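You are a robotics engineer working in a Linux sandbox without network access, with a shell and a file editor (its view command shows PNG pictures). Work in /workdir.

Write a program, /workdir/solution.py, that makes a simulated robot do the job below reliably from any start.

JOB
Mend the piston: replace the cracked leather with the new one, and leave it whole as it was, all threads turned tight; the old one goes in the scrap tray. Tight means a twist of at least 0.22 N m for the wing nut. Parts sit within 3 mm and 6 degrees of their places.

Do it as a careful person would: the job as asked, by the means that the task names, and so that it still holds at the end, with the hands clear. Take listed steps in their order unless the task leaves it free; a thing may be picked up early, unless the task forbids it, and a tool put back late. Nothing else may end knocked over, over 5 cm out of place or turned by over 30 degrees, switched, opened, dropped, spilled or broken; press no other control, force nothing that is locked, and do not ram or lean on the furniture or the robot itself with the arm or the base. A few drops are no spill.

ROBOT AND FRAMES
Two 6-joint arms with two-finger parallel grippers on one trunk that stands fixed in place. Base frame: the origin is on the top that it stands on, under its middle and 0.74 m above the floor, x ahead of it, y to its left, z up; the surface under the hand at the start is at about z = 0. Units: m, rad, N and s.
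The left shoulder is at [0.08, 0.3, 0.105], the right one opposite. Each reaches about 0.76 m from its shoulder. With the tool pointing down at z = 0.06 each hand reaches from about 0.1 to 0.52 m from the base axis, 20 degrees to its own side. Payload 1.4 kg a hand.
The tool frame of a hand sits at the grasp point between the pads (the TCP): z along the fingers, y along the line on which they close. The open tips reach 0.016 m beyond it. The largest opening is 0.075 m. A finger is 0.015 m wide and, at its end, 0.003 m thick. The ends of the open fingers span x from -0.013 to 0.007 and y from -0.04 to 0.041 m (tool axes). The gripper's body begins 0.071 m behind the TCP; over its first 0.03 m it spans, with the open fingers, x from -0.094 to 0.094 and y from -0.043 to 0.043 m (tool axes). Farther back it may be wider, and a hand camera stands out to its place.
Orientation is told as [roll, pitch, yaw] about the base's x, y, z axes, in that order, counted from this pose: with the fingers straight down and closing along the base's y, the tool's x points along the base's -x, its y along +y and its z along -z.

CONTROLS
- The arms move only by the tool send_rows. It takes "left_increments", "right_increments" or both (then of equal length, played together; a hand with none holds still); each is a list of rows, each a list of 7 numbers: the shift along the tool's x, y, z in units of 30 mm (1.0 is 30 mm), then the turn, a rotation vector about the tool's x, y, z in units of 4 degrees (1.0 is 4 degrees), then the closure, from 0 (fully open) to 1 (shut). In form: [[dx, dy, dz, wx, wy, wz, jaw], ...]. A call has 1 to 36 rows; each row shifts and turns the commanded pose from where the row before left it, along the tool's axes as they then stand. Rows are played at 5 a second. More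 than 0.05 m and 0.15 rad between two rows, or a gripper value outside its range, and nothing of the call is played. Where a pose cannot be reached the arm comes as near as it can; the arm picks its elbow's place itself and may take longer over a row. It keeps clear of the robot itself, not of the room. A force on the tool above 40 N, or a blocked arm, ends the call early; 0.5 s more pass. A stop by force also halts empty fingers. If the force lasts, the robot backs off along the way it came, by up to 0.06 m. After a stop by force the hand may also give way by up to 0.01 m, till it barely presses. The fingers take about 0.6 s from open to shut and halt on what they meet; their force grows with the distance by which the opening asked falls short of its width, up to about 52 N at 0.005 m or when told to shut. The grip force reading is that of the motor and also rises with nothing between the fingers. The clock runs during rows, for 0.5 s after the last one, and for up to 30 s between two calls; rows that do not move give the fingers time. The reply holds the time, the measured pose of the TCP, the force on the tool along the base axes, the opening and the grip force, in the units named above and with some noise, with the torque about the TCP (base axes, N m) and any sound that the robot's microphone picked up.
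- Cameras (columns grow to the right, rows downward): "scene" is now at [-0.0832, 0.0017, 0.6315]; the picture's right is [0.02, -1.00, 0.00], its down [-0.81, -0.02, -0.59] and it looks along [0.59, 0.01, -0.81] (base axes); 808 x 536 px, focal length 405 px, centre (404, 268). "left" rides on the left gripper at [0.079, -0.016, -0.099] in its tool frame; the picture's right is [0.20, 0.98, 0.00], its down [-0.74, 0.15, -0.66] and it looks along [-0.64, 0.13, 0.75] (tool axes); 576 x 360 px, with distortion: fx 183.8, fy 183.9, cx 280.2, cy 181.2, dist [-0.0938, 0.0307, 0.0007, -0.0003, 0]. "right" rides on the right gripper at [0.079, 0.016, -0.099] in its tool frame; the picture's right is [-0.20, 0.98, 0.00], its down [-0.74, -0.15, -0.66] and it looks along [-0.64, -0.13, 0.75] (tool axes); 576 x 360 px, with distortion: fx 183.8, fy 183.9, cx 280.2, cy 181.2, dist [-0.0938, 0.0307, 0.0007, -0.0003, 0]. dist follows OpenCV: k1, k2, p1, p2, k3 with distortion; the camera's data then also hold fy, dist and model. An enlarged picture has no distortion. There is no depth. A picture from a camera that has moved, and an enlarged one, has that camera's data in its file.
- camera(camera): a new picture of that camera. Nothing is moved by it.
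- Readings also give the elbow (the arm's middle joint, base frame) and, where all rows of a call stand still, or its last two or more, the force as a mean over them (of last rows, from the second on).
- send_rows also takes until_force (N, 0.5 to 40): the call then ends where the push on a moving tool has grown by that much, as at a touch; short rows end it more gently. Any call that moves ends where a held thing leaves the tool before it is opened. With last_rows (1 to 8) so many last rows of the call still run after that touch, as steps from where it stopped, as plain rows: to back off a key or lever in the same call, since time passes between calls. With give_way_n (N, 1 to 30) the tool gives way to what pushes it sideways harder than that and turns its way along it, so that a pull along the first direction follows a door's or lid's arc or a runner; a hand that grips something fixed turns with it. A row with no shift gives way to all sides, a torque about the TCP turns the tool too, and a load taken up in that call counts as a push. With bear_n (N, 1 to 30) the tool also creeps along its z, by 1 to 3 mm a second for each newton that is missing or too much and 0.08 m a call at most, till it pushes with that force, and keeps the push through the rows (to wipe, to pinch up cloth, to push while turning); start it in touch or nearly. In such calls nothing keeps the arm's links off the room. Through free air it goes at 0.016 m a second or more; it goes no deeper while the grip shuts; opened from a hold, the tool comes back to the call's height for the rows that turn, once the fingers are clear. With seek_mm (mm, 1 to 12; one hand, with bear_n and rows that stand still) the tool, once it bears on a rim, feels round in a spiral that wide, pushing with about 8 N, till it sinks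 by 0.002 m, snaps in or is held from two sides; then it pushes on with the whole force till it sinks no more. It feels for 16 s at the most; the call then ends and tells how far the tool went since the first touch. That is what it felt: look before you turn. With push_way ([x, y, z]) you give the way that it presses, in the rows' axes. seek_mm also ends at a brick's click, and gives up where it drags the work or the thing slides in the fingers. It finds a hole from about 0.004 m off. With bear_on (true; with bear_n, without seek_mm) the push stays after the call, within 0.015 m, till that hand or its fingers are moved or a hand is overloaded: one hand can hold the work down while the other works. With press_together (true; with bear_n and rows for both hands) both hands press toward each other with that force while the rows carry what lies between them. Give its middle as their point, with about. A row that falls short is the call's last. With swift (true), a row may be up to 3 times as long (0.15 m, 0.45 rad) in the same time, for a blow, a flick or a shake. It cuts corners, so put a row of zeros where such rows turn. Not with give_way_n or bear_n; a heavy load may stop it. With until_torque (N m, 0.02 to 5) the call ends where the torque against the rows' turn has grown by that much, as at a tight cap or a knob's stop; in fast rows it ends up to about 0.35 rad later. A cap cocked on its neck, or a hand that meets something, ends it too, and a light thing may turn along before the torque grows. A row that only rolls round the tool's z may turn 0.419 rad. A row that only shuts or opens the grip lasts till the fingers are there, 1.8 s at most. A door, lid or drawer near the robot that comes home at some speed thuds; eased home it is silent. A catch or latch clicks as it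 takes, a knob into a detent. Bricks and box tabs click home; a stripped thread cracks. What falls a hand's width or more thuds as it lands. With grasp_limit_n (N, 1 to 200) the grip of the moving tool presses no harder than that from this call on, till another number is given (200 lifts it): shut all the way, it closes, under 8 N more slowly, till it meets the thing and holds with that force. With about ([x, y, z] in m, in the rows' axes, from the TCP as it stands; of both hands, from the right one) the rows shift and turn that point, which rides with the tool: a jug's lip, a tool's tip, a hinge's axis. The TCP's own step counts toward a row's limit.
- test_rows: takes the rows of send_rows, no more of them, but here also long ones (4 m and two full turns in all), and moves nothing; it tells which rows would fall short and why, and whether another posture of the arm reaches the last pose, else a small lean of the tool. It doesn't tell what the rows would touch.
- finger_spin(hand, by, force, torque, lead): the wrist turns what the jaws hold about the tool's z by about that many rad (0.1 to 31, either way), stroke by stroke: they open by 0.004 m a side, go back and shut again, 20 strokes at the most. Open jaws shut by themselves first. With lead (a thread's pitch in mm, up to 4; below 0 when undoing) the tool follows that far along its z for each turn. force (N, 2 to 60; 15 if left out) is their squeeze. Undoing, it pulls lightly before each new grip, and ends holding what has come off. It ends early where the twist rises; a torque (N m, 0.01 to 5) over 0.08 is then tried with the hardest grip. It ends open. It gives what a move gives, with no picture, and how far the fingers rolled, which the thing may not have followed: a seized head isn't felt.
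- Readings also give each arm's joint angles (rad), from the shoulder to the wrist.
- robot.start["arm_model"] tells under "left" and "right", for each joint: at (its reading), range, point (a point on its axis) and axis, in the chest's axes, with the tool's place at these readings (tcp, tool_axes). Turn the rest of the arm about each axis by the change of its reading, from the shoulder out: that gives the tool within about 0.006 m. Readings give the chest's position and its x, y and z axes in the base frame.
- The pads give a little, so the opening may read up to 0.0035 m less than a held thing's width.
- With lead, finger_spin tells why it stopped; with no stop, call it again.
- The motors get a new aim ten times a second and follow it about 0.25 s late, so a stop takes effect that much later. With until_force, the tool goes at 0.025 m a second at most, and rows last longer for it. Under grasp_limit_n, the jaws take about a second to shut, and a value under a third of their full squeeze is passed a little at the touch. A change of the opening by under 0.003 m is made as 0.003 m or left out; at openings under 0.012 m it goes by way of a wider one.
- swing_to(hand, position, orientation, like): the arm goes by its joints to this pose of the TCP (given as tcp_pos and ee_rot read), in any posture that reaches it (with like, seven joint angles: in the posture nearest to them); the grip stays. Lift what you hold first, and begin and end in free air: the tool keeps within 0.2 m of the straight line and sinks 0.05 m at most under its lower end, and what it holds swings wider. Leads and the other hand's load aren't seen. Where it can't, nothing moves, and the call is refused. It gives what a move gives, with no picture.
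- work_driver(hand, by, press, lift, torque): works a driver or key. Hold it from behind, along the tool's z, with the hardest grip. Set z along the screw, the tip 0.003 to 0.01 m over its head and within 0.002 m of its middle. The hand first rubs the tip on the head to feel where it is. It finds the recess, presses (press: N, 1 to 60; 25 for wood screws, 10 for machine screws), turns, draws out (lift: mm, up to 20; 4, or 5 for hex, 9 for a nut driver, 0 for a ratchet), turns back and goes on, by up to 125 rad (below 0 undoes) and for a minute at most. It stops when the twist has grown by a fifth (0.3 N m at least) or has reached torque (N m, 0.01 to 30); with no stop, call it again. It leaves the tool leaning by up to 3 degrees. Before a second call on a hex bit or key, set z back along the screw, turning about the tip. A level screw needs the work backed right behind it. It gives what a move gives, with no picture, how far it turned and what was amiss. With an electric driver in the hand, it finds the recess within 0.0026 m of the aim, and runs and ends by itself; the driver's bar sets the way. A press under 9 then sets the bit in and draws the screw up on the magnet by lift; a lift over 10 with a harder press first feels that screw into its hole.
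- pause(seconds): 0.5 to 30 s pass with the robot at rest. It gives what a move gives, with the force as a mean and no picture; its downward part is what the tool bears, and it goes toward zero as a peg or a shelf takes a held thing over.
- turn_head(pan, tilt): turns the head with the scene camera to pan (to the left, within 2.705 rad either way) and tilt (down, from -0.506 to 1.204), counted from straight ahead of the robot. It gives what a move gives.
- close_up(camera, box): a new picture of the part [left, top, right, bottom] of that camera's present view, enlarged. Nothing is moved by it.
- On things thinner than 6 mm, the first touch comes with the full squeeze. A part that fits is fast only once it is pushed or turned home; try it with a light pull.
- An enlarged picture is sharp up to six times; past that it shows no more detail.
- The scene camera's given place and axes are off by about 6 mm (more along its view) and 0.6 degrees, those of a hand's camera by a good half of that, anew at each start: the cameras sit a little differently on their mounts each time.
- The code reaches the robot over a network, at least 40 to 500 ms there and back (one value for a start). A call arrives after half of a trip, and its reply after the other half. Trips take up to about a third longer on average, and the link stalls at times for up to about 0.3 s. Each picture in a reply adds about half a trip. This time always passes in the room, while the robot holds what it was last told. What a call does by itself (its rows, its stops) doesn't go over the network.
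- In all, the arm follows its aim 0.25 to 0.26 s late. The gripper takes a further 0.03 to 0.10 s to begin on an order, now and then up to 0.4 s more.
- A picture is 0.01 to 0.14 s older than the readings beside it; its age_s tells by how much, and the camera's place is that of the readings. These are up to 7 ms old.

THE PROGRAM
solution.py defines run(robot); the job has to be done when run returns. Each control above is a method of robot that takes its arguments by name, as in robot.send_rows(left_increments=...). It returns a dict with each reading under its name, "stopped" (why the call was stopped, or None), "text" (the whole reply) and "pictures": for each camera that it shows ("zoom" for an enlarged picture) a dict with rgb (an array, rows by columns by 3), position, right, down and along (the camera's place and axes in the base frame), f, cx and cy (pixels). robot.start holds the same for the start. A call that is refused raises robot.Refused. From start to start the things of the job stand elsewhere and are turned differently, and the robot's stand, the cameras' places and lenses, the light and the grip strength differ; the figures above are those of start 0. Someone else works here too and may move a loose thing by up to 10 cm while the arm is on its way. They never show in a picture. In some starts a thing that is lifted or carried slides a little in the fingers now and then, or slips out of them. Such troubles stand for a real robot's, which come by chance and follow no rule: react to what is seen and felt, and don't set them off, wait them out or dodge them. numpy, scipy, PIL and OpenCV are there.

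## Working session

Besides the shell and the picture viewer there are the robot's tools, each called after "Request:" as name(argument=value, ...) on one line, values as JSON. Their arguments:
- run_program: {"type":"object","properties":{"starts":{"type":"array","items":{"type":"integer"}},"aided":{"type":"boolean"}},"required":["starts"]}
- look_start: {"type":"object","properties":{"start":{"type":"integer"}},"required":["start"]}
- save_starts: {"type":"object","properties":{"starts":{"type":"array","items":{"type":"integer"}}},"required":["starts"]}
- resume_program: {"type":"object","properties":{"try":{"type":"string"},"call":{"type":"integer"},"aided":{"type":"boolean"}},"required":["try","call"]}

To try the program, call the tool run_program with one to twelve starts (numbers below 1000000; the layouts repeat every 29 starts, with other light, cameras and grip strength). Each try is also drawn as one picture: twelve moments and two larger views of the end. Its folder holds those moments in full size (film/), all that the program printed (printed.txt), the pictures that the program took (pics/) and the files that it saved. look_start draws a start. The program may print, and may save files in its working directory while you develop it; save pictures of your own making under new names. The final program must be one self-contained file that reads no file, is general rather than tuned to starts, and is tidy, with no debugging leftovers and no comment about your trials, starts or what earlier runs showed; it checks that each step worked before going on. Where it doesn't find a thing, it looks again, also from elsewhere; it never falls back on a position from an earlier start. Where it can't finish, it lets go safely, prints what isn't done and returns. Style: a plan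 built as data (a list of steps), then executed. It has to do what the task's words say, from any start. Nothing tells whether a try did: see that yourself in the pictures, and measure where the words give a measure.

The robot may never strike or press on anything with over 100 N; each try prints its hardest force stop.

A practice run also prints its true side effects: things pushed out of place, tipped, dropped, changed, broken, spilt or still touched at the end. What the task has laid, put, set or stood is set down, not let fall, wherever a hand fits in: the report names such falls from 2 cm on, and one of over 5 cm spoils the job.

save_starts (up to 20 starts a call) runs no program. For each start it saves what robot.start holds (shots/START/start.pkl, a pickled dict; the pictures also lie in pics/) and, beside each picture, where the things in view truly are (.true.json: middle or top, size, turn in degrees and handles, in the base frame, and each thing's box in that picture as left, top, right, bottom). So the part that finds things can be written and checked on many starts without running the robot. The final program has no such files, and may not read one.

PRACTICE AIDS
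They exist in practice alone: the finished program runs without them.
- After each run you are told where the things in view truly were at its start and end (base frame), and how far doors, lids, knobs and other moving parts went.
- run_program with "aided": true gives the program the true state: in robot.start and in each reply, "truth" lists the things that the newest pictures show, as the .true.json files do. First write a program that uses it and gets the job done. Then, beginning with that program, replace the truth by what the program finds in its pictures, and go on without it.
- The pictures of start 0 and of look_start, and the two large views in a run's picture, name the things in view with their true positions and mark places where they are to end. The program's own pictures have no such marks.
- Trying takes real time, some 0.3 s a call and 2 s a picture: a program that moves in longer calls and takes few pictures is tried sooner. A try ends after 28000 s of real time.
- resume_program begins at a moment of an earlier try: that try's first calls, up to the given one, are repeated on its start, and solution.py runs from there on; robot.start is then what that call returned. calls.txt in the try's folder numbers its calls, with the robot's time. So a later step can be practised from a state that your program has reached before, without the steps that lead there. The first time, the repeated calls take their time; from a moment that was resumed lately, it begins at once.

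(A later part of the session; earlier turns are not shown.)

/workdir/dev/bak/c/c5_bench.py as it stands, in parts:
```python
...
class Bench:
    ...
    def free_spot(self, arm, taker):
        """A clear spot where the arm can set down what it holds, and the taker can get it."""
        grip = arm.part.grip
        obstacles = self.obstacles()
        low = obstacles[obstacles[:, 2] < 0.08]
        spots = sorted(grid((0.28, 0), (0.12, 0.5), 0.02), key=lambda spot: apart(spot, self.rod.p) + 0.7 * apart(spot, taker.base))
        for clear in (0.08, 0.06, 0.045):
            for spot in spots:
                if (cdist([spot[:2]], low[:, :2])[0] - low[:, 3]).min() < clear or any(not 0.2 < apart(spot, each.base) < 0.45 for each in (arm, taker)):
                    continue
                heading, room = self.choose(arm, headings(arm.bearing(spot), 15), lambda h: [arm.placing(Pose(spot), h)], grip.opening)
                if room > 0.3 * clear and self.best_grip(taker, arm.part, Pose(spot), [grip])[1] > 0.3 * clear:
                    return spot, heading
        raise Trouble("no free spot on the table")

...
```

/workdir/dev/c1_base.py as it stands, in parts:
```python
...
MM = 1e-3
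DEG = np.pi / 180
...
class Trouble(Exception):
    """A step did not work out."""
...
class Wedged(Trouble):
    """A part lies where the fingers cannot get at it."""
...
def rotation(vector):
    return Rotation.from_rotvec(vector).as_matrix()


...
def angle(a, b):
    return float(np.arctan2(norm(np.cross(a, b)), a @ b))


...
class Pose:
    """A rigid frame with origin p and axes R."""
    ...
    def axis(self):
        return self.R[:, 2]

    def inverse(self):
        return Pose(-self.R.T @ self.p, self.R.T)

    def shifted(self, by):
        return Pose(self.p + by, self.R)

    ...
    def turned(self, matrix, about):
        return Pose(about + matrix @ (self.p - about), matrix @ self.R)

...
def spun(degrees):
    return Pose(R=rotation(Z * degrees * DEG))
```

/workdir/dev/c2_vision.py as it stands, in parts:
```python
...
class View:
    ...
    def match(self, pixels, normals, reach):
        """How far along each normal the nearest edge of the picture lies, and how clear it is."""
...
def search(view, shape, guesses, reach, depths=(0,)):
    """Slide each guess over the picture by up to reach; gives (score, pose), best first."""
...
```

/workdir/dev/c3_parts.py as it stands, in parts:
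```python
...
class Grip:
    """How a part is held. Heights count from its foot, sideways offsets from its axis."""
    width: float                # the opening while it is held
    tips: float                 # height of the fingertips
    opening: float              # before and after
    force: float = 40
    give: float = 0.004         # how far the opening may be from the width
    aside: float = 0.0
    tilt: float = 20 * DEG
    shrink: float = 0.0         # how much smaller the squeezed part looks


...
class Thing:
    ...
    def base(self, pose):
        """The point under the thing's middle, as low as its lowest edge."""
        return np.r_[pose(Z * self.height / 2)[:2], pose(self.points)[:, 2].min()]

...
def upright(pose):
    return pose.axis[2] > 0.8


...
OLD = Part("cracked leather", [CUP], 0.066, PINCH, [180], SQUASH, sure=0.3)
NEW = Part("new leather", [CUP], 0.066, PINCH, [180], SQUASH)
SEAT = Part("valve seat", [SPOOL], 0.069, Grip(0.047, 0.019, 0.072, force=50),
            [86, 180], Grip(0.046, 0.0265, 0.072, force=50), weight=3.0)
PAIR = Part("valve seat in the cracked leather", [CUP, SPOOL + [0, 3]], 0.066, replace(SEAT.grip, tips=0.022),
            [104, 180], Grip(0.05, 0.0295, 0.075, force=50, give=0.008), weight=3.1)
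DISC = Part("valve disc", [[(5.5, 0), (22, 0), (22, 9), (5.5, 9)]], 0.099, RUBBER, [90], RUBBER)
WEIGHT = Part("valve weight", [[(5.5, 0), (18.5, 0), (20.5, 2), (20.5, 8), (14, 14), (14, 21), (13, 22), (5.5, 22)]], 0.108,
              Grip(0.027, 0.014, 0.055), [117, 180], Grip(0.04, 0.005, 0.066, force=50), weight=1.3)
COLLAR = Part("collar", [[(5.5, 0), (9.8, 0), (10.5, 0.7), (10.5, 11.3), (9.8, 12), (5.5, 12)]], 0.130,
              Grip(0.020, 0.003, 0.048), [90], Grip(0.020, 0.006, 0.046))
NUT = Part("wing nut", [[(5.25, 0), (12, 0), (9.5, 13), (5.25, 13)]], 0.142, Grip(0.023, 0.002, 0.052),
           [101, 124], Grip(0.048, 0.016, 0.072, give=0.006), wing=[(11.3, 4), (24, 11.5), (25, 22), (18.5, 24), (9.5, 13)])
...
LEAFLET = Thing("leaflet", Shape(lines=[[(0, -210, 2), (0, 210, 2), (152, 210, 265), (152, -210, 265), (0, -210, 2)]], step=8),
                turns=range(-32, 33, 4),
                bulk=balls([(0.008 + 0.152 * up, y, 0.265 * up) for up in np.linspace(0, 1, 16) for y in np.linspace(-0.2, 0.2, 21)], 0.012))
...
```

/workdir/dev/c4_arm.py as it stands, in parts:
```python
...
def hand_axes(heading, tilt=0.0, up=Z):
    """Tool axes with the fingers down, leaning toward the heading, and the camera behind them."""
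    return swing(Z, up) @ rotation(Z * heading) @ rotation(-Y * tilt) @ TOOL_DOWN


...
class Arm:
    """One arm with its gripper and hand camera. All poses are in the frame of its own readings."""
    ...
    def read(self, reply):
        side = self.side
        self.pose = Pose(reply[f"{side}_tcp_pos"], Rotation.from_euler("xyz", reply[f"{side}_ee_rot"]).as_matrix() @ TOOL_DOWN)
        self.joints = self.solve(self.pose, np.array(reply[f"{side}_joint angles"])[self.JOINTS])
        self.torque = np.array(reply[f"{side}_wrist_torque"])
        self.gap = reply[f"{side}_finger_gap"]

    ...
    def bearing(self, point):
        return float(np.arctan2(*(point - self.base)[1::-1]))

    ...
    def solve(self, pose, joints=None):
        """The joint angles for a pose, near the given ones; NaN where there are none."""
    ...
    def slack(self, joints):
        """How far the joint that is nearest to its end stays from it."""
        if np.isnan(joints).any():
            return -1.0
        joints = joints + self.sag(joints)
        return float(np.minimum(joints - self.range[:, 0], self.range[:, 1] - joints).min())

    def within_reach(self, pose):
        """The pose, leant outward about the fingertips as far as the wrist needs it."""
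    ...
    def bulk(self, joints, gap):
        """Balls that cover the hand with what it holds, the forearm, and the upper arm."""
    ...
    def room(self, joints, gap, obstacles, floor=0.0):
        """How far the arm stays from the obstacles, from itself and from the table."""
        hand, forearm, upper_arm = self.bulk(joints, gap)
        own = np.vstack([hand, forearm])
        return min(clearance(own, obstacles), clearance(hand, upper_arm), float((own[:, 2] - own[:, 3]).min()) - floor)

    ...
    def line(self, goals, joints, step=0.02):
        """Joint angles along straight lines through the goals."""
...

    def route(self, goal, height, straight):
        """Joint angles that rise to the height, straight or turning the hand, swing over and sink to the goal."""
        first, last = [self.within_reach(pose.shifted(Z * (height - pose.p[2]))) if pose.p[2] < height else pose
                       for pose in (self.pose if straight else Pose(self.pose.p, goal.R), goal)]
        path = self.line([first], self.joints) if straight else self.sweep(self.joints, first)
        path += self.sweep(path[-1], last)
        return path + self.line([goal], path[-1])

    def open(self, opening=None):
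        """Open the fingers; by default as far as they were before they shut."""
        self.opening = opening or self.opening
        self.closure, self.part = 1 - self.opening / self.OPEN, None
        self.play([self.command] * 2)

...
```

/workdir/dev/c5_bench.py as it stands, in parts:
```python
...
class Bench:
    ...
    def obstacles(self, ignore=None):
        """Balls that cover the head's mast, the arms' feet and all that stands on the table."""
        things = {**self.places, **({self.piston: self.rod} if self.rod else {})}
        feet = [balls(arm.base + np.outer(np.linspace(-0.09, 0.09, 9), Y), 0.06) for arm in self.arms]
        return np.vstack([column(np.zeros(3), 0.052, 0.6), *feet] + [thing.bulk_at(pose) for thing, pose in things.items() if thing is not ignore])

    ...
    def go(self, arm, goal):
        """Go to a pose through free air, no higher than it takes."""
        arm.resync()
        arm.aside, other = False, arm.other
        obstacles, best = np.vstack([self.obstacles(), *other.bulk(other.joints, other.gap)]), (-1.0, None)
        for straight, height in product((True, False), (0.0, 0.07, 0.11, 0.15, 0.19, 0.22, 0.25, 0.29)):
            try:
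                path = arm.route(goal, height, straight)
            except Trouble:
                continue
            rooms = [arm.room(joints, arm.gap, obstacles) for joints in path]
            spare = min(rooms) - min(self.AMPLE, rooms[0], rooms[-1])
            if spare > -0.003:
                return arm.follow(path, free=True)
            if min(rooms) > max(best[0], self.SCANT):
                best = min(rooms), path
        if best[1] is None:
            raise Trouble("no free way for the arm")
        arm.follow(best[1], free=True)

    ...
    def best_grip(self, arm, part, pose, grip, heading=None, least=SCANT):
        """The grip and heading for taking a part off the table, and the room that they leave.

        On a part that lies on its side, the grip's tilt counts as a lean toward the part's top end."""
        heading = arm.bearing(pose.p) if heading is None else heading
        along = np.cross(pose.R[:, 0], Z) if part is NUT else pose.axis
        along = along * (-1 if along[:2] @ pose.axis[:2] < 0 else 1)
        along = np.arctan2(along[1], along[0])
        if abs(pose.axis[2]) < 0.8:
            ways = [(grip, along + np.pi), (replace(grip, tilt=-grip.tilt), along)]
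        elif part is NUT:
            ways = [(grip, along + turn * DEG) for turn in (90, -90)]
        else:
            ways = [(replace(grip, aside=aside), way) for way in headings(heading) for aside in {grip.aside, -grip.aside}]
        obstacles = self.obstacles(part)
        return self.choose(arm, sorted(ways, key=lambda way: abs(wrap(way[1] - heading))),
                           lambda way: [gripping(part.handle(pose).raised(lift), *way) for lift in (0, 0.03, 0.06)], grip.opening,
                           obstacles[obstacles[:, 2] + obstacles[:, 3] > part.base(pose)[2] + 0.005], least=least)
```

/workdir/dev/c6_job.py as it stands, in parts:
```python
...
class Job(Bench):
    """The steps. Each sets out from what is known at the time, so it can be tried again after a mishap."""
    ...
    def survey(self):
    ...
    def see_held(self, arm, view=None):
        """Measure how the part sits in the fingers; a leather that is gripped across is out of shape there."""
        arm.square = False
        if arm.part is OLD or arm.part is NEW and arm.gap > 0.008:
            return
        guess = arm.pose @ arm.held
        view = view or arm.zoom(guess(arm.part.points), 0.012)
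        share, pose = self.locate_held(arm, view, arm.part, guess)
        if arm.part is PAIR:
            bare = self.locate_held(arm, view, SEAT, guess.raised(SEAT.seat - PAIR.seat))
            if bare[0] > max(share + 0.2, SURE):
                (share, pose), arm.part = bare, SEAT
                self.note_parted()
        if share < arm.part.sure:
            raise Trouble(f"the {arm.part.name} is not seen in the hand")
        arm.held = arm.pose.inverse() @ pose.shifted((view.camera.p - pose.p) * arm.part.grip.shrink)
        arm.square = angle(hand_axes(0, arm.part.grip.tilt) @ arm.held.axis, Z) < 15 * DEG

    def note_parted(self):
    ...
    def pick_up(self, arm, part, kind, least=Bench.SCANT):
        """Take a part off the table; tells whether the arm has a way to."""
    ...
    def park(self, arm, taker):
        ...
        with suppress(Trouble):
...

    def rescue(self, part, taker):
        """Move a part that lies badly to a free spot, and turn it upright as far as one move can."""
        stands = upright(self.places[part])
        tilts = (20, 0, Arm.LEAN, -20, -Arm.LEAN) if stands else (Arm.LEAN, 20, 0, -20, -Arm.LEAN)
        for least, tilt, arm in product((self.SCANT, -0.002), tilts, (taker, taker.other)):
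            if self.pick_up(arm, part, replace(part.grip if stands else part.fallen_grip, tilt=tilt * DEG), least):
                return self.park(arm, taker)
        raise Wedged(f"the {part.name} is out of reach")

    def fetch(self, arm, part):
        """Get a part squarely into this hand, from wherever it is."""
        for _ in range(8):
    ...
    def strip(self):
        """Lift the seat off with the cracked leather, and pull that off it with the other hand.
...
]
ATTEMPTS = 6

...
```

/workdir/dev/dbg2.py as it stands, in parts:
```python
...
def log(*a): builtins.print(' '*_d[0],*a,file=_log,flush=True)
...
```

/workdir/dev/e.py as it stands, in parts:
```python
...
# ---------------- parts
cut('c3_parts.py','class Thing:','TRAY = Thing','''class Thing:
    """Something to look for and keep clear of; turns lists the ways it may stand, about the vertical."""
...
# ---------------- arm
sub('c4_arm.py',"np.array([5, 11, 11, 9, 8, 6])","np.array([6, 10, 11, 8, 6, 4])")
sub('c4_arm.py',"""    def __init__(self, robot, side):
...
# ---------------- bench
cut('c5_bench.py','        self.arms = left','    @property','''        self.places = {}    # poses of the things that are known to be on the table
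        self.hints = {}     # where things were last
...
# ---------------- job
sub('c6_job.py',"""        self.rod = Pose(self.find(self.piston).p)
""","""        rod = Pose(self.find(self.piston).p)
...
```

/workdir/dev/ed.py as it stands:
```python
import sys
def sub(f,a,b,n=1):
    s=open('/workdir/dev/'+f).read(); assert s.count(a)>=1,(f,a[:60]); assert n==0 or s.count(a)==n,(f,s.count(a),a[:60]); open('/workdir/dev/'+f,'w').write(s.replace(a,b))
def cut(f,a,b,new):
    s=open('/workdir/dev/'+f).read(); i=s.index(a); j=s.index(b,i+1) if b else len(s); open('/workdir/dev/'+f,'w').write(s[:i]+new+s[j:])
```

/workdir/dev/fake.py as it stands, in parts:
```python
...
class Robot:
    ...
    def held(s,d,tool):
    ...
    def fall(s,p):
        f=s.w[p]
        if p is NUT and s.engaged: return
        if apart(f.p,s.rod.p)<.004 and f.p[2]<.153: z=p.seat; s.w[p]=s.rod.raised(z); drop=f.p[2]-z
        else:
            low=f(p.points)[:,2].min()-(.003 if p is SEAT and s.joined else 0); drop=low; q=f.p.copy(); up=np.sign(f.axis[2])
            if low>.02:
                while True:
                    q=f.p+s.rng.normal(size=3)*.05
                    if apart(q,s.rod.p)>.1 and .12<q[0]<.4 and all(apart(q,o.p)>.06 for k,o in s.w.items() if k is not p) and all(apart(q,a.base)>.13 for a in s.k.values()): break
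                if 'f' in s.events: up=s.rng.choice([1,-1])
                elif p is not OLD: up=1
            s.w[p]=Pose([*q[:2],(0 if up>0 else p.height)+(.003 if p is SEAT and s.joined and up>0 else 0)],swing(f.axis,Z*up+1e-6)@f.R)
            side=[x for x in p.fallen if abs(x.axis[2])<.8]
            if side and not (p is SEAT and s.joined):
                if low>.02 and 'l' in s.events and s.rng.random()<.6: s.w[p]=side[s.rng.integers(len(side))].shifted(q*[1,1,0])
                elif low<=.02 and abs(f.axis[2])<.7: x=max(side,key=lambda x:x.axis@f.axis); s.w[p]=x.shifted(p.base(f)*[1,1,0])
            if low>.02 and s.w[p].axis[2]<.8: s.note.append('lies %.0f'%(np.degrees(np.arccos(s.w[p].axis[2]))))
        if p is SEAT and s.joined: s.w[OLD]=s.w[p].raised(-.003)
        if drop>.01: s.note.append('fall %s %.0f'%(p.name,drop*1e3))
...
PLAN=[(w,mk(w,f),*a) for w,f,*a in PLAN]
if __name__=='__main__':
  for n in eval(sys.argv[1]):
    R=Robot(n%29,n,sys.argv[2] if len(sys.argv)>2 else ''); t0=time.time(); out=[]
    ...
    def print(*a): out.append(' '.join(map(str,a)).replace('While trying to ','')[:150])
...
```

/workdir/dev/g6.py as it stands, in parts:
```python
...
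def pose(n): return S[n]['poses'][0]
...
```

```bash
cd /workdir/dev && python3 - <<'E'
from ed import *
sub('fake.py',"""                elif p is not OLD: up=1
""","""                elif p is not OLD: up=1
            if p in (DISC,COLLAR,NUT): up=1
""")
sub('fake.py',"""if __name__=='__main__':
""","""if os.environ.get('DBG'):
    import traceback,builtins
    _go=Job.go
    def go(s,arm,goal):
        try: _go(s,arm,goal)
        except Trouble as e:
            o=arm.other; ob=np.vstack([s.obstacles(),*o.bulk(o.joints,o.gap)])
            builtins.print('  GO',e,arm.side,'from',arm.pose.p*1e3,arm.pose.axis,'to',goal.p*1e3,goal.axis,'room %.3f -> %.3f'%(arm.room(arm.joints,arm.gap,ob),arm.room(arm.solve(goal),arm.gap,ob)),'slack %.2f %.2f'%(arm.slack(arm.joints),arm.slack(arm.solve(goal))),arm.joints,arm.solve(goal),[f.name for f in traceback.extract_stack()[-5:-1]])
            raise
    Job.go=go
    _rec=Job.recover
    def recover(s):
        builtins.print('  REC',out[-1][:90],{k.name[:9]:((v.p*1e3).round().astype(int).tolist(),round(v.axis[2],1)) for k,v in R.w.items() if k.name[:9] in out[-1].split(':')[1]}); _rec(s)
    Job.recover=recover
if __name__=='__main__':
""")
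E
(DBG=1 python3 fake.py "[44,55,57]" msfl > /tmp/f1.txt &  DBG=1 python3 fake.py "[61,66,38]" msfl > /tmp/f2.txt; wait); cat /tmp/f1.txt /tmp/f2.txt | uniq | grep -v '^  REC.*slipped' | awk '!s[$0]++' | cut -c1-300 | head -50
```

```text
  GO the cracked leather slipped from the fingers right from [ 347.4 -280.7  138.2] [ 0.3 -0.1 -0.9] to [ 365.9 -100.2  104.4] [ 0.4  0.  -0.9] room 0.101 -> 0.079 slack 0.48 0.67 [ 0.1 -0.1  1.8  1.1  1.7  0.3] [0.6 0.2 1.7 0.9 1.8 0.5] ['run', 'g', 'scrap', 'travel']
  REC fit the valve disc: the valve disc is not where it was expected. {'valve dis': ([219, -96, 0], np.float64(1.0))}
  REC fit the collar: the collar is not where it was expected. {'collar': ([211, 322, 0], np.float64(1.0))}
  GO no free way for the arm left from [147.3 400.2 140. ] [ 0.1 -0.  -1. ] to [211.7 319.   64.7] [-0.1  0.3 -0.9] room 0.025 -> 0.015 slack 0.11 0.09 [-0.7 -0.5  2.1  1.4  1.5 -0.8] [-0.  -0.4  2.4  1.3  1.9  2. ] ['fit', 'fetch', 'pick_up', 'travel']
  REC fit the collar: no free way for the arm. {}
44 FAIL t 671 calls 282 pics 127 cpu 25 (0.021, 'piston') ([280, -40, 180], 0, 0) ['fall cracked leather 121', 'slip cracked leather', 'moved valve disc', 'moved valve disc'] ['fit the valve disc: the valve disc is not where it was expected.', 'fit the collar: the collar is not where it was expected
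  REC fit the valve disc: the valve disc is not where it was expected. {'valve dis': ([184, 365, 0], np.float64(1.0))}
  GO no free way for the arm left from [189.4 361.8  51.2] [-0.3  0.2 -0.9] to [236.4 405.6  48.1] [ 0.2 -0.3 -0.9] room 0.018 -> 0.034 slack 0.34 0.48 [-0.  -0.1  2.3  1.2  1.8 -0.6] [-1.  -0.   2.3  1.1  1.3  1.1] ['fetch', 'rescue', 'park', 'travel']
  REC fit the valve disc: no free way for the arm. {}
  GO no free way for the arm left from [189.4 361.8  61.7] [-0.3  0.2 -0.9] to [236.4 405.6  48.1] [ 0.2 -0.3 -0.9] room 0.018 -> 0.034 slack 0.30 0.48 [-0.  -0.1  2.3  1.2  1.8 -0.6] [-1.  -0.   2.3  1.1  1.3  1.1] ['fit', 'fetch', 'park', 'travel']
  GO no free way for the arm left from [189.4 361.8  61.7] [-0.3  0.2 -0.9] to [236.4 405.6  48.1] [ 0.2 -0.3 -0.9] room 0.018 -> 0.034 slack 0.30 0.48 [-0.  -0.1  2.3  1.2  1.8 -0.6] [-1.  -0.   2.3  1.1  1.3  1.1] ['run', 'withdraw', 'park', 'travel']
55 FAIL t 641 calls 283 pics 116 cpu 23 (0.019, 'piston') ([280, -40, 220], 0, 0) ['moved valve disc', 'lies 86', 'fall valve seat 35', 'slip valve seat'] ['fit the valve seat: the valve seat slipped from the fingers.', 'fit the valve disc: the valve disc is not where it was expected.', 'fit the val
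  GO the valve weight slipped from the fingers left from [238.4   2.6  61.7] [ 0.2 -0.3 -0.9] to [238.4   2.6  61.7] [ 0.2 -0.3 -0.9] room 0.047 -> 0.047 slack 0.81 0.81 [ 1.   0.2  1.9  0.7  1.6 -0. ] [1.  0.2 1.9 0.7 1.6 0. ] ['g', 'set_aside', 'park', 'travel']
  REC fit the collar: the collar is not where it was expected. {'collar': ([176, 483, 0], np.float64(1.0))}
  REC start the wing nut on its thread: the wing nut is not where it was expected. {'wing nut': ([182, 284, 0], np.float64(1.0))}
  GO no free way for the arm left from [198.9 345.  140. ] [ 0.1 -0.1 -1. ] to [191.  283.7  73.3] [-0.6 -0.  -0.8] room 0.030 -> 0.006 slack 0.14 0.07 [-0.2 -0.5  2.1  1.4  1.5 -0.7] [0.1 0.3 2.  1.5 1.5 0. ] ['fetch', 'rescue', 'pick_up', 'travel']
  REC start the wing nut on its thread: no free way for the arm. {}
57 FAIL t 785 calls 338 pics 159 cpu 24 (0.017, 'leaflet') ([280, -40, 180], 0, 0) ['slip valve disc', 'moved collar', 'fall collar 19', 'slip collar'] ['fit the collar: the collar slipped from the fingers.', 'start the wing nut on its thread: the wing nut is not where it was expected.', 'start the 
  GO the collar slipped from the fingers left from [287.5 151.7 192.7] [ 0.3 -0.2 -0.9] to [198.7  22.7  50.7] [ 0.2 -0.3 -0.9] room 0.022 -> 0.036 slack 0.29 0.87 [ 0.6 -0.1  1.7  1.2  1.6  0. ] [ 1.1  0.   2.1  0.7  1.6 -0. ] ['g', 'set_aside', 'park', 'travel']
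  GO the valve seat in the cracked leather slipped from the fingers left from [297.3 -10.9 245.3] [ 0.4 -0.9 -0.1] to [277.   -5.3 180. ] [ 0.3 -0.9 -0. ] room 0.074 -> 0.025 slack 0.61 0.33 [ 0.6 -0.3  2.4 -0.5  1.   1.4] [ 0.6 -0.1  2.7 -1.1  0.9  1.6] ['run', 'g', 'strip', 'travel']
  GO the new leather slipped from the fingers left from [348.4 390.8  51.5] [ 0.3 -0.5 -0.8] to [358.1 387.2  73.5] [ 0.2 -0.6 -0.8] room 0.037 -> 0.061 slack 0.54 0.29 [-0.5  0.2  2.   1.   0.9 -1.4] [-0.7  0.4  1.8  1.2  1.   1.1] ['fetch', 'rescue', 'park', 'travel']
  REC fit the valve disc: the valve disc is not where it was expected. {'valve dis': ([186, 356, 0], np.float64(1.0))}
  GO no free way for the arm left from [191.9 323.4 140. ] [ 0.1  0.1 -1. ] to [191.  353.   60.7] [-0.3  0.2 -0.9] room 0.026 -> 0.016 slack 0.12 0.30 [-0.3 -0.5  2.1  1.4  1.7  0.8] [ 0.  -0.1  2.3  1.2  1.8 -0.6] ['fetch', 'rescue', 'pick_up', 'travel']
61 FAIL t 723 calls 307 pics 134 cpu 25 (0.021, 'piston') ([280, -40, 180], 0, 0) ['moved valve disc', 'moved wing nut', 'fall new leather 32', 'slip new leather'] ['fit the new leather: the new leather slipped from the fingers.', 'fit the valve disc: the valve disc is not where it was expected.', '
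  GO the valve seat in the cracked leather slipped from the fingers left from [340.1  25.7 219.4] [ 0.5 -0.7 -0.6] to [277.   -5.3 180. ] [ 0.3 -0.9 -0. ] room 0.075 -> 0.025 slack 1.03 0.33 [ 0.6 -0.2  1.9  0.5  1.3  0.7] [ 0.6 -0.1  2.7 -1.1  0.9  1.6] ['run', 'g', 'strip', 'travel']
  GO the valve seat slipped from the fingers left from [396.1  60.4 154.2] [ 0.3  0.1 -0.9] to [397.1  59.5  66.7] [ 0.3  0.1 -0.9] room 0.071 -> 0.052 slack 0.21 0.58 [0.6 0.5 1.1 1.3 1.8 0.8] [0.6 0.5 1.5 1.  1.8 0.8] ['g', 'set_aside', 'park', 'travel']
  GO the new leather slipped from the fingers left from [272.  127.5 196.8] [ 0.4 -0.4 -0.8] to [299.2 175.6 200.5] [ 0.5 -0.3 -0.8] room 0.036 -> 0.037 slack 0.53 0.53 [ 0.6 -0.3  1.9  1.   1.4 -0.2] [ 0.5 -0.4  1.9  1.   1.5 -0.1] ['g', 'fit', 'align', 'travel']
  GO the new leather slipped from the fingers left from [236.8 118.1 211.7] [ 0.5 -0.2 -0.9] to [270.3 131.2 200.5] [ 0.5 -0.3 -0.8] room 0.067 -> 0.037 slack 0.35 0.53 [ 0.9 -0.3  1.8  1.2  1.8  0.6] [ 0.7 -0.4  1.9  1.   1.6  0.1] ['g', 'fit', 'align', 'travel']
  REC fit the valve disc: the valve disc is not where it was expected. {'valve dis': ([195, 280, 0], np.float64(1.0))}
  GO no free way for the arm right from [ 250.1 -388.8  160. ] [ 0.2 -0.1 -1. ] to [194.8 273.9  60.4] [-0.   0.6 -0.8] room 0.052 -> 0.008 slack 0.28 0.71 [-0.4 -0.3  1.9  1.3  1.6 -0. ] [ 1.3  1.   0.7  0.8  1.4 -0.2] ['fetch', 'rescue', 'pick_up', 'travel']
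66 FAIL t 822 calls 355 pics 154 cpu 34 (0.023, 'piston') ([280, -40, 180], 0, 0) ['moved wing nut', 'moved wing nut', 'fall new leather 35', 'slip new leather'] ['fit the new leather: the new leather slipped from the fingers.', 'fit the valve disc: the valve disc is not where it was expected.', 'fi
  GO the valve seat slipped from the fingers left from [287.2 151.8 213.6] [ 0.3 -0.2 -0.9] to [287.5 151.7 213.7] [ 0.3 -0.2 -0.9] room 0.043 -> 0.043 slack 0.20 0.20 [ 0.6 -0.1  1.6  1.3  1.6  0. ] [ 0.6 -0.1  1.6  1.3  1.6 -0. ] ['g', 'fit', 'align', 'travel']
  GO no free way for the arm left from [184.1  85.2 140. ] [ 0.1 -0.1 -1. ] to [202.8  -7.5  99.6] [ 0.5  0.3 -0.8] room 0.042 -> 0.028 slack 0.28 0.09 [ 1.  -0.1  1.8  1.3  1.6  0. ] [1.3 0.4 1.5 1.4 2.2 1.9] ['fetch', 'rescue', 'pick_up', 'travel']
  REC fit the valve seat: no free way for the arm. {}
38 FAIL t 567 calls 248 pics 98 cpu 20 (0.008, 'piston') ([280, -40, 180], 0, 0) ['lies 180', 'fall valve seat 182', 'slip valve seat'] ['fit the valve seat: the valve seat slipped from the fingers.', 'fit the valve seat: no free way for the arm.']
```

```bash
cd /workdir/dev && python3 - <<'E'
from ed import *
cut('c4_arm.py','    def route(self, goal, height, straight):','        path = self.line([first]','''    def route(self, goal, height, out, straight):
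        """Joint angles that rise to the height and move out, straight or turning the hand, swing over and sink to the goal."""
        def over(pose):
            shift = Z * max(height - pose.p[2], 0) + rotation(Z * self.bearing(pose.p)) @ X * out
            return self.within_reach(pose.shifted(shift)) if shift.any() else pose

        first, last = over(self.pose if straight else Pose(self.pose.p, goal.R)), over(goal)
''')
sub('c5_bench.py','''        for straight, height in product((True, False), (0.0, 0.07, 0.11, 0.15, 0.19, 0.22, 0.25, 0.29)):
            try:
                path = arm.route(goal, height, straight)''','''        for out, straight, height in product((0.0, 0.06), (True, False), (0.0, 0.07, 0.11, 0.15, 0.19, 0.22, 0.25, 0.29)):
            try:
                path = arm.route(goal, height, out, straight)''')
sub('c5_bench.py','''        if best[1] is None:
            raise Trouble("no free way''','''        if best[1] is None:
            arm.barred.append(goal)
            raise Trouble("no free way''')
sub('c6_job.py','ATTEMPTS = 6','ATTEMPTS = 8')
sub('fake.py',"""        except Trouble as e:
            o=arm""","""        except Trouble as e:
            if 'slipped' in str(e): raise
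            o=arm""")
E
(DBG=1 python3 fake.py "[44,55,57,54,73,80]" msfl > /tmp/f1.txt &  DBG=1 python3 fake.py "[61,66,38,83,78,85]" msfl > /tmp/f2.txt; wait); cat /tmp/f1.txt /tmp/f2.txt | uniq | grep -v '^  REC.*\(slipped\|expected\)' | awk '!s[$0]++' | cut -c1-260 | head -50
```

```text
44 OK t 1150 calls 544 pics 187 cpu 23 (0.01, 'piston') ([280, -40, 180], 0, 0) 10 6
  REC start the wing nut on its thread: the wing nut is out of reach. {'wing nut': ([359, 165, 0], np.float64(1.0))}
55 FAIL t 768 calls 340 pics 158 cpu 20 (0.018, 'piston') ([280, -40, 220], 0, 0) ['lies 86', 'fall valve seat 35', 'slip valve seat', 'moved wing nut'] ['start the wing nut on its thread: the wing nut is not where it was expected.', 'start the wing nut on its
57 OK t 1182 calls 568 pics 194 cpu 24 (0.017, 'leaflet') ([280, -40, 180], 0, 0) 14 7
54 OK t 1144 calls 556 pics 192 cpu 23 (0.0, 'piston') ([280, -40, 180], 0, 0) 10 6
73 OK t 1187 calls 575 pics 195 cpu 29 (0.011, 'leaflet') ([280, -40, 180], 0, 0) 11 7
  REC pull the cracked leather off the valve seat: the valve seat in the cracked leather cannot  {'cracked l': ([375, 411, 33], np.float64(-1.0)), 'valve sea': ([375, 411, 30], np.float64(-1.0))}
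80 OK t 1616 calls 801 pics 297 cpu 34 (0.019, 'piston') ([280, -40, 180], 0, 0) 19 12
61 OK t 1333 calls 649 pics 230 cpu 32 (0.012, 'piston') ([280, -40, 180], 0, 0) 18 11
  GO no free way for the arm right from [ 250.1 -388.8  160. ] [ 0.2 -0.1 -1. ] to [194.8 273.9  60.4] [-0.   0.6 -0.8] room 0.052 -> 0.008 slack 0.28 0.71 [-0.4 -0.3  1.9  1.3  1.6 -0. ] [ 1.3  1.   0.7  0.8  1.4 -0.2] ['fetch', 'rescue', 'pick_up', 'travel']
  REC fit the valve disc: no free way for the arm. {}
  REC fit the valve weight: the valve weight is out of reach. {'valve wei': ([197, 215, 22], np.float64(-0.5))}
66 FAIL t 887 calls 388 pics 172 cpu 30 (0.023, 'piston') ([280, -40, 180], 0, 0) ['moved wing nut', 'moved wing nut', 'fall new leather 35', 'slip new leather'] ['fit the valve weight: the valve weight is out of reach.']
38 OK t 1339 calls 652 pics 234 cpu 29 (0.008, 'piston') ([280, -40, 180], 0, 0) 13 6
  REC put the cracked leather in the scrap tray: the held thing left the tool. {}
83 OK t 1133 calls 560 pics 186 cpu 25 (0.021, 'piston') ([280, -40, 180], 0, 0) 11 7
  REC fit the valve seat: the valve seat is out of reach. {'valve sea': ([195, 216, 22], np.float64(0.1))}
78 FAIL t 534 calls 230 pics 91 cpu 13 (0.023, 'piston') ([280, -40, 180], 0, 0) ['lies 86', 'fall valve seat 167', 'slip valve seat'] ['fit the valve seat: the valve seat is out of reach.']
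  REC fit the valve seat: the valve seat is out of reach. {'valve sea': ([391, 108, 22], np.float64(0.1))}
85 FAIL t 497 calls 209 pics 80 cpu 13 (0.023, 'piston') ([280, -40, 180], 0, 0) ['moved wing nut', 'lies 86', 'fall valve seat 191', 'slip valve seat'] ['fit the valve seat: the valve seat is out of reach.']
```

```bash
cd /workdir/dev && cat > sl.py <<'E'
import glob,re,sys
n=0
for f in sorted(glob.glob('/workdir/runs/*/log.txt')):
    r=f.split('/')[-2]
    if int(r[:3])<int(sys.argv[1]) or 31<=int(r[:3])<=44: continue
    L=open(f).read().split('\n'); n+=1
    for i,l in enumerate(L):
        if '!!!' in l and ('slipped' in l or 'left the tool' in l):
            prev=[x.strip().split(' t=')[0] for x in L[:i] if x.strip().startswith('> ') and not x.strip().startswith('> go')][-1]
            last=[re.search(r'P\[[^]]*\]',x)[0] for x in L[:i] if ' mv ' in x][-1]
            nxt=[]
            for x in L[i+1:i+400]:
                if '!!!' in x: nxt.append('!'+x.split(':')[-1][:30]); break
                if '< find' in x and not any('P[' in y for y in nxt): nxt.append(x.strip()[7:])
                if '> rescue' in x: nxt.append('R')
                if re.match(r' > (set_aside|fit|strip|scrap|tighten|start_nut)',x) and len(nxt) and nxt[0]=='.': break
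                if re.match(r' > (set_aside|fit|strip|scrap|tighten|start_nut)',x): nxt.append('.')
            print(r[:3],r[9:],l.split('to ',1)[1].split(':')[0][:32],'|',prev[2:26],re.sub(' +',' ',last),re.sub(' +',' ',' '.join(nxt[1:])))
print(n,'runs')
E
python3 sl.py 24
```

```text
025 31 set the valve disc aside | free_spot left left P[285 149 196] P[240 4 2]
025 38 set the valve seat aside | free_spot left left P[ 250 -389 160] P[425 352 3]
027 32 unscrew the wing nut and set it  | grasp_nut 1.571 -1.571 0 P[293 140 169] 
027 50 unscrew the wing nut and set it  | free_spot left left P[292 148 195] P[289 199 15] ! the wing nut is out of reach.
027 50 fit the valve seat | pick_up left valve seat  P[178 456 39] ! the valve seat is not seen in
029 58 set the valve weight aside | lift_off valve weight P[289 161 135] 
029 63 pull the cracked leather off the | meeting P[344 5 156] 
029 63 put the cracked leather in the s | free_spot left right P[294 0 90] P[318 4 17] R ! the cracked leather slipped f
029 63 put the cracked leather in the s | pick_up left cracked lea P[309 5 29] P[315 -2 15] R ! the cracked leather is not wh
029 63 put the cracked leather in the s | pick_up left cracked lea P[313 5 29] P[318 -1 15] R ! the cracked leather slipped f
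029 63 put the cracked leather in the s | pick_up left cracked lea P[312 6 29] P[318 0 15] R ! the cracked leather slipped f
029 63 put the cracked leather in the s | pick_up left cracked lea P[313 6 28] 
029 72 set the collar aside | set_down left P[259 284  P[259 284 50] P[262 279 0]
029 75 start the wing nut on its thread | feel P[197 161 166] 0.00 P[197 161 166] 
030 101 set the collar aside | free_spot left left P[289 143 202] P[156 139 5]
030 105 fit the valve seat | pick_up left valve seat  P[179 497 36] P[192 527 3]
030 110 pull the cracked leather off the | meeting P[ 289 -163 144] 
030 94 pull the cracked leather off the | meeting P[ 265 -133 155] 
030 96 fit the valve seat | align -0.6115 P[237 399 73] P[243 386 23] R
030 96 start the wing nut on its thread | pick_up left wing nut . P[161 104 21] P[161 98 6]
030 99 pull the cracked leather off the | meeting P[ 283 -137 144] 
045 135 fit the valve weight | pick_up left valve weigh P[261 386 32] 
045 136 set the valve disc aside | set_down left P[215  22  P[215 22 27] P[216 32 -5]
045 138 set the valve disc aside | lift_off valve disc P[290 151 119] ! the fingers did not close on 
045 140 start the wing nut on its thread | align 0.2599 P[158 105 53] P[182 99 14] R R R R ! the held thing left the tool;
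045 140 start the wing nut on its thread | set_down left P[299 322  P[299 322 27] P[296 292 11] R ! the wing nut is out of reach.
045 143 unscrew the wing nut and set it  | set_down left P[156 102  P[159 99 48] P[138 118 9]
045 143 start the wing nut on its thread | free_spot left left P[128 121 57] P[147 96 25] R ! the held thing left the tool;
045 143 start the wing nut on its thread | pick_up left wing nut .  P[143 79 17] P[148 96 21] R ! the force on the tool passed 
46 runs
```

```bash
cd /workdir/dev && cat > cov.py <<'E'
import sys; sys.argv=[sys.argv[0]]+sys.argv[1:]
src=open('/workdir/dev/fake.py').read().split("if __name__=='__main__':")[0]
exec(src)
R=Robot(0); R.step=''; job=Job(R); job.survey(); rng=np.random.default_rng(1)
order=[PAIR,DISC,WEIGHT,COLLAR,NUT]
def can(part,pose,spread):
    stands=upright(pose); tilts=(20,0,36,-20,-36) if stands else (36,20,0,-20,-36)
    for d in spread:
      for tilt,arm in product(tilts,(job.main,job.helper)):
        g=replace(part.grip if stands else part.fallen_grip,tilt=tilt*DEG)
        p=pose.turned(rotation(Z*d*DEG),part.base(pose))
        if job.best_grip(arm,part,p,g,None,-0.002)[0]: return True
    return False
for part in (NUT,WEIGHT,SEAT):
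    job.stack=order[:order.index(part)] if part is not SEAT else [NEW]
    for r in (.045,.06,.08,.1):
        res=np.zeros(3); N=12
        for k in range(N):
            q=job.rod.p+rotation(Z*k*30*DEG)@X*r
            side=[x for x in part.fallen if abs(x.axis[2])<.8]
            lie=side[rng.integers(len(side))].shifted(q); up=spun(rng.uniform(0,180)).shifted(q)
            a=can(part,lie,[0]); res+=[can(part,up,[0]),a,a or can(part,lie,[30,-30,60,-60,90])]
        print(part.name,r,'upright %d lying %d any heading %d of 12'%tuple(res),flush=True)
E
time python3 cov.py
```

```text
wing nut 0.045 upright 1 lying 2 any heading 8 of 12
wing nut 0.06 upright 6 lying 4 any heading 10 of 12
wing nut 0.08 upright 6 lying 2 any heading 11 of 12
wing nut 0.1 upright 6 lying 8 any heading 12 of 12
valve weight 0.045 upright 11 lying 7 any heading 11 of 12
valve weight 0.06 upright 12 lying 7 any heading 12 of 12
valve weight 0.08 upright 12 lying 8 any heading 12 of 12
valve weight 0.1 upright 11 lying 12 any heading 12 of 12
valve seat 0.045 upright 11 lying 5 any heading 11 of 12
valve seat 0.06 upright 11 lying 5 any heading 12 of 12
valve seat 0.08 upright 12 lying 8 any heading 12 of 12
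valve seat 0.1 upright 12 lying 9 any heading 12 of 12
real	0m46.764s
user	0m46.730s
sys	0m0.081s
```

```bash
cd /workdir/dev && python3 - <<'E'
from ed import *
sub('c3_parts.py','''    tilt: float = 20 * DEG
''','''    tilt: float = 20 * DEG
    turn: float = 0.0           # how far the hand is turned from the heading that suits the part
''')
sub('c5_bench.py','''        along = np.arctan2(along[1], along[0])
''','''        along = np.arctan2(along[1], along[0]) + grip.turn
''')
cut('c6_job.py','''        stands = upright(self.places[part])
        tilts''','''        raise Wedged(''','''        stands = upright(self.places[part])
        grip = part.grip if stands else part.fallen_grip
        askew = [replace(grip, width=0.03, give=0.026, opening=0.072, turn=turn * DEG) for turn in (90, 30, -30, 60, -60)]
        grips = [grip] + askew * (part is NUT or abs(self.places[part].axis[2]) < 0.8)
        tilts = (20, 0, Arm.LEAN, -20, -Arm.LEAN) if stands else (Arm.LEAN, 20, 0, -20, -Arm.LEAN)
        for grip, least, tilt, arm in product(grips, (self.SCANT, -0.002), tilts, (taker, taker.other)):
            if self.pick_up(arm, part, replace(grip, tilt=tilt * DEG), least):
                return self.park(arm, taker)
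''')
sub('c6_job.py','''        arm.held = arm.pose.inverse() @ pose.shifted((view.camera.p - pose.p) * arm.part.grip.shrink)
        arm.square = angle(hand_axes(0, arm.part.grip.tilt) @ arm.held.axis, Z) < 15 * DEG
''','''        grip = arm.part.grip
        arm.held = arm.pose.inverse() @ pose.shifted((view.camera.p - pose.p) * grip.shrink)
        arm.square = angle(hand_axes(0, grip.tilt) @ arm.held.axis, Z) < 15 * DEG and arm.gap < grip.width + 0.008
''')
E
(DBG=1 python3 fake.py "[55,66,33,47,50,51,52,56,59]" msfl > /tmp/f1.txt &  DBG=1 python3 fake.py "[78,85,60,65,68,75,79,81,82,34]" msfl > /tmp/f2.txt; wait); cat /tmp/f1.txt /tmp/f2.txt | uniq | grep -v '^  REC.*\(slipped\|expected\)' | awk '!s[$0]++' | cut -c1-260 | head -50
```

```text
Traceback (most recent call last):
  File "/workdir/dev/fake.py", line 150, in <module>
    run(R)
    ~~~^^^
  File "<string>", line 1564, in run
  File "/workdir/dev/fake.py", line 127, in g
    R.step=w; return f(*a)
                     ~^^^^
  File "<string>", line 1260, in fit
  File "<string>", line 1124, in fetch
  File "<string>", line 1103, in rescue
TypeError: can't multiply sequence by non-int of type 'numpy.bool'
Traceback (most recent call last):
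  File "/workdir/dev/fake.py", line 150, in <module>
    run(R)
    ~~~^^^
  File "<string>", line 1564, in run
  File "/workdir/dev/fake.py", line 127, in g
    R.step=w; return f(*a)
                     ~^^^^
  File "<string>", line 1260, in fit
  File "<string>", line 1124, in fetch
  File "<string>", line 1103, in rescue
TypeError: can't multiply sequence by non-int of type 'numpy.bool'
```

```bash
cd /workdir/dev && python3 - <<'E'
from ed import *
cut('c6_job.py','''        grip = part.grip if stands else part.fallen_grip
        askew''','''        tilts = (20, 0''','''        grips = [part.grip if stands else part.fallen_grip]
        if part is NUT or abs(self.places[part].axis[2]) < 0.8:
            grips += [replace(grips[0], width=0.03, give=0.026, opening=0.072, turn=turn * DEG) for turn in (90, 30, -30, 60, -60)]
''')
E
(DBG=1 python3 fake.py "[55,66,33,47,50,51,52,56,59]" msfl > /tmp/f1.txt 2>&1 &  DBG=1 python3 fake.py "[78,85,60,65,68,75,79,81,82,34]" msfl > /tmp/f2.txt 2>&1; wait); cat /tmp/f1.txt /tmp/f2.txt | uniq | grep -v '^  REC.*\(slipped\|expected\)' | awk '!s[$0]++' | cut -c1-260 | head -50
```

```text
55 OK t 1172 calls 584 pics 193 cpu 21 (0.008, 'leaflet') ([280, -40, 220], 0, 0) 8 6
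  GO no free way for the arm right from [ 250.1 -388.8  160. ] [ 0.2 -0.1 -1. ] to [194.8 273.9  60.4] [-0.   0.6 -0.8] room 0.052 -> 0.008 slack 0.28 0.71 [-0.4 -0.3  1.9  1.3  1.6 -0. ] [ 1.3  1.   0.7  0.8  1.4 -0.2] ['fetch', 'rescue', 'pick_up', 'travel']
  REC fit the valve disc: no free way for the arm. {}
66 OK t 1425 calls 673 pics 243 cpu 34 (0.013, 'piston') ([280, -40, 180], 0, 0) 26 11
  REC fit the collar: the collar is nowhere to be seen. {'collar': ([309, 280, 0], np.float64(1.0))}
33 FAIL t 2509 calls 751 pics 594 cpu 64 (0.023, 'piston') ([280, -40, 180], 0, 0) ['moved wing nut', 'fall collar 162', 'slip collar', 'moved collar'] ['fit the collar: the collar is nowhere to be seen.']
  REC set the valve seat aside: the valve seat is nowhere to be seen. {'valve sea': ([373, 115, 22], np.float64(0.1))}
47 FAIL t 2060 calls 554 pics 460 cpu 57 (0.015, 'leaflet') ([280, -40, 180], 0, 0) ['fall cracked leather 171', 'slip cracked leather', 'moved collar', 'moved wing nut'] ['set the valve seat aside: the valve seat is nowhere to be seen.']
50 OK t 1153 calls 565 pics 194 cpu 20 (-0.0, 'piston') ([280, -40, 180], 0, 0) 11 6
  REC fit the new leather: the new leather cannot be got into the hand. {'new leath': ([244, 5, 15], np.float64(-1.0))}
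51 OK t 1933 calls 983 pics 338 cpu 36 (0.002, 'piston') ([280, -40, 180], 0, 0) 17 13
  REC set the collar aside: the held thing left the tool. {}
  REC fit the valve disc: the valve disc is nowhere to be seen. {'valve dis': ([374, 199, 22], np.float64(0.0))}
52 FAIL t 1804 calls 564 pics 501 cpu 59 (0.022, 'piston') ([280, -40, 180], 0, 0) ['lies 90', 'fall valve disc 166', 'slip valve disc', 'moved collar'] ['fit the valve disc: the valve disc is nowhere to be seen.']
  REC set the valve weight aside: the valve weight is nowhere to be seen. {'valve wei': ([313, 306, 22], np.float64(-0.5))}
56 FAIL t 1764 calls 459 pics 471 cpu 54 (0.015, 'leaflet') 0 ['moved collar', 'moved collar', 'moved collar', 'moved wing nut'] ['set the valve weight aside: the valve weight is nowhere to be seen.']
  REC pull the cracked leather off the valve seat: the valve seat in the cracked leather cannot  {'cracked l': ([230, 8, 33], np.float64(-1.0)), 'valve sea': ([230, 8, 30], np.float64(-1.0))}
  REC pull the cracked leather off the valve seat: the held thing left the tool. {}
59 FAIL t 1583 calls 771 pics 320 cpu 34 (0.006, 'piston') ([280, -40, 180], 0, 0) ['fall valve seat 19', 'slip valve seat', 'fall valve seat 10', 'slip valve seat'] ['pull the cracked leather off the valve seat: the valve seat in the cracked leather slipped f
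78 OK t 1171 calls 569 pics 191 cpu 20 (0.01, 'piston') ([280, -40, 180], 0, 0) 5 4
  REC fit the valve seat: the valve seat is out of reach. {'valve sea': ([391, 108, 22], np.float64(0.1))}
85 FAIL t 497 calls 209 pics 80 cpu 17 (0.023, 'piston') ([280, -40, 180], 0, 0) ['moved wing nut', 'lies 86', 'fall valve seat 191', 'slip valve seat'] ['fit the valve seat: the valve seat is out of reach.']
60 OK t 1201 calls 594 pics 203 cpu 32 (0.001, 'piston') ([280, -40, 180], 0, 0) 13 7
  REC fit the valve disc: the fingers did not close on the part. {}
65 FAIL t 670 calls 295 pics 132 cpu 12 (0.015, 'piston') ([280, -40, 180], 0, 0) ['fall cracked leather 152', 'slip cracked leather', 'moved wing nut', 'moved valve weight'] ['fit the valve disc: the fingers did not close on the part.']
  REC unscrew the wing nut and set it aside: the held thing left the tool. {}
  REC unscrew the wing nut and set it aside: the wing nut is not seen on the rod. {'wing nut': ([290, 150, 151], np.float64(1.0))}
68 OK t 1122 calls 555 pics 172 cpu 19 (0.022, 'piston') ([280, -40, 180], 0, 0) 6 5
75 OK t 1217 calls 592 pics 201 cpu 25 (0.008, 'leaflet') ([280, 0, 220], 0, 0) 10 7
79 OK t 1199 calls 582 pics 209 cpu 25 (0.014, 'piston') ([280, -40, 180], 0, 0) 12 6
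  REC fit the valve seat: the valve seat is nowhere to be seen. {'valve sea': ([379, 199, 22], np.float64(0.1))}
81 FAIL t 1770 calls 536 pics 448 cpu 57 (0.023, 'piston') ([280, -40, 180], 0, 0) ['moved valve seat', 'lies 86', 'fall valve seat 179', 'slip valve seat'] ['fit the valve seat: the valve seat slipped from the fingers.', 'fit the valve seat: the valve seat is
82 OK t 1062 calls 519 pics 174 cpu 20 (0.021, 'piston') ([280, -40, 180], 0, 0) 6 5
  REC pull the cracked leather off the valve seat: the valve seat in the cracked leather cannot  {'cracked l': ([305, -469, 33], np.float64(-1.0)), 'valve sea': ([305, -469, 30], np.float64(-1.0))}
34 FAIL t 2005 calls 915 pics 415 cpu 46 (0.006, 'piston') ([360, -40, 140], 0, 0) ['lies 90', 'fall collar 182', 'slip collar', 'moved collar'] ['fit the collar: the collar slipped from the fingers.', 'fit the collar: the collar is not where it was expected.'
```

```bash
cd /workdir/dev && cat > /tmp/q.py <<'E'
src=open('/workdir/dev/fake.py').read().split("if __name__=='__main__':")[0]
exec(src)
for n,p in ((33,(309,280)),(47,(373,115)),(52,(374,199)),(56,(313,306)),(81,(379,199)),(85,(391,108))):
    R=Robot(n%29); print(n,R.w[LEAFLET].inverse()(np.r_[p,0]*MM)*1e3)
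print([int(Robot(n).w[LEAFLET].inverse()(Robot(n).rod.p)[0]*1e3) for n in range(29)])
E
python3 /tmp/q.py; DBG=1 python3 fake.py "[65]" msfl | tail -4 | cut -c1-300
```

```text
33 [-175.2   79.     0. ]
47 [  10.  -223.4    0. ]
52 [  17.9 -135.7    0. ]
56 [-144.5  -45.4    0. ]
81 [  22.8 -134.8    0. ]
85 [ -23.9 -220.7    0. ]
[-225, -175, -180, -192, -180, -173, -207, -153, -226, -183, -170, -211, -187, -193, -168, -147, -175, -225, -77, -228, -171, -130, -183, -56, -202, -188, -197, -131, -140]
  REC fit the valve disc: the fingers did not close on the part. {}
  REC fit the valve disc: the fingers did not close on the part. {}
  REC fit the valve disc: the fingers did not close on the part. {}
65 FAIL t 670 calls 295 pics 132 cpu 15 (0.015, 'piston') ([280, -40, 180], 0, 0) ['fall cracked leather 152', 'slip cracked leather', 'moved wing nut', 'moved valve weight'] ['fit the valve disc: the fingers did not close on the part.']
```

```bash
cd /workdir/runs && for s in 126 135 136 141 127 129 131 132 138 143 144; do echo -n "$s: "; tail -n 2 045_start$s/calls.txt | tr '\n' ' '; tail -n 1 045_start$s/log.txt; done; ls 045_start126/pics 045_start127/pics | head; ls 045_start126/pics | wc -l;  ls 045_start127/pics | wc -l; du -sh /workdir/runs; df -h /workdir | tail -1
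```

```text
126: 667 1144.3 s close_up 668 1150.1 s send_rows  END t=1150/1904 pictures 172
135: 718 1228.2 s close_up 719 1234.2 s send_rows  END t=1234/2020 pictures 172
136: 719 1321.8 s close_up 720 1327.7 s send_rows  END t=1328/2138 pictures 186
141: 689 1197.7 s close_up 690 1202.9 s send_rows  END t=1203/2016 pictures 175
127: 675 1287.1 s close_up 676 1292.9 s send_rows  END t=1293/2039 pictures 169
129: 674 1318.9 s close_up 675 1325.6 s send_rows  END t=1326/2056 pictures 177
131: 746 1326.7 s close_up 747 1333.4 s send_rows  END t=1333/2158 pictures 183
132: 743 1269.9 s close_up 744 1276.0 s send_rows  END t=1276/2111 pictures 198
138: 722 1294.9 s close_up 723 1301.0 s send_rows  END t=1301/2099 pictures 184
143: 774 1385.8 s close_up 775 1392.3 s send_rows  END t=1392/2279 pictures 220
144: 690 1165.6 s close_up 691 1172.0 s send_rows  END t=1172/1902 pictures 179
045_start126/pics:
000_left.json
000_left.png
000_right.json
000_right.png
000_scene.json
000_scene.png
001_zoom.json
001_zoom.png
003_zoom.json
350
344
2.9G	/workdir/runs
/dev/vda        252G  4.4G   77G   6% /
```

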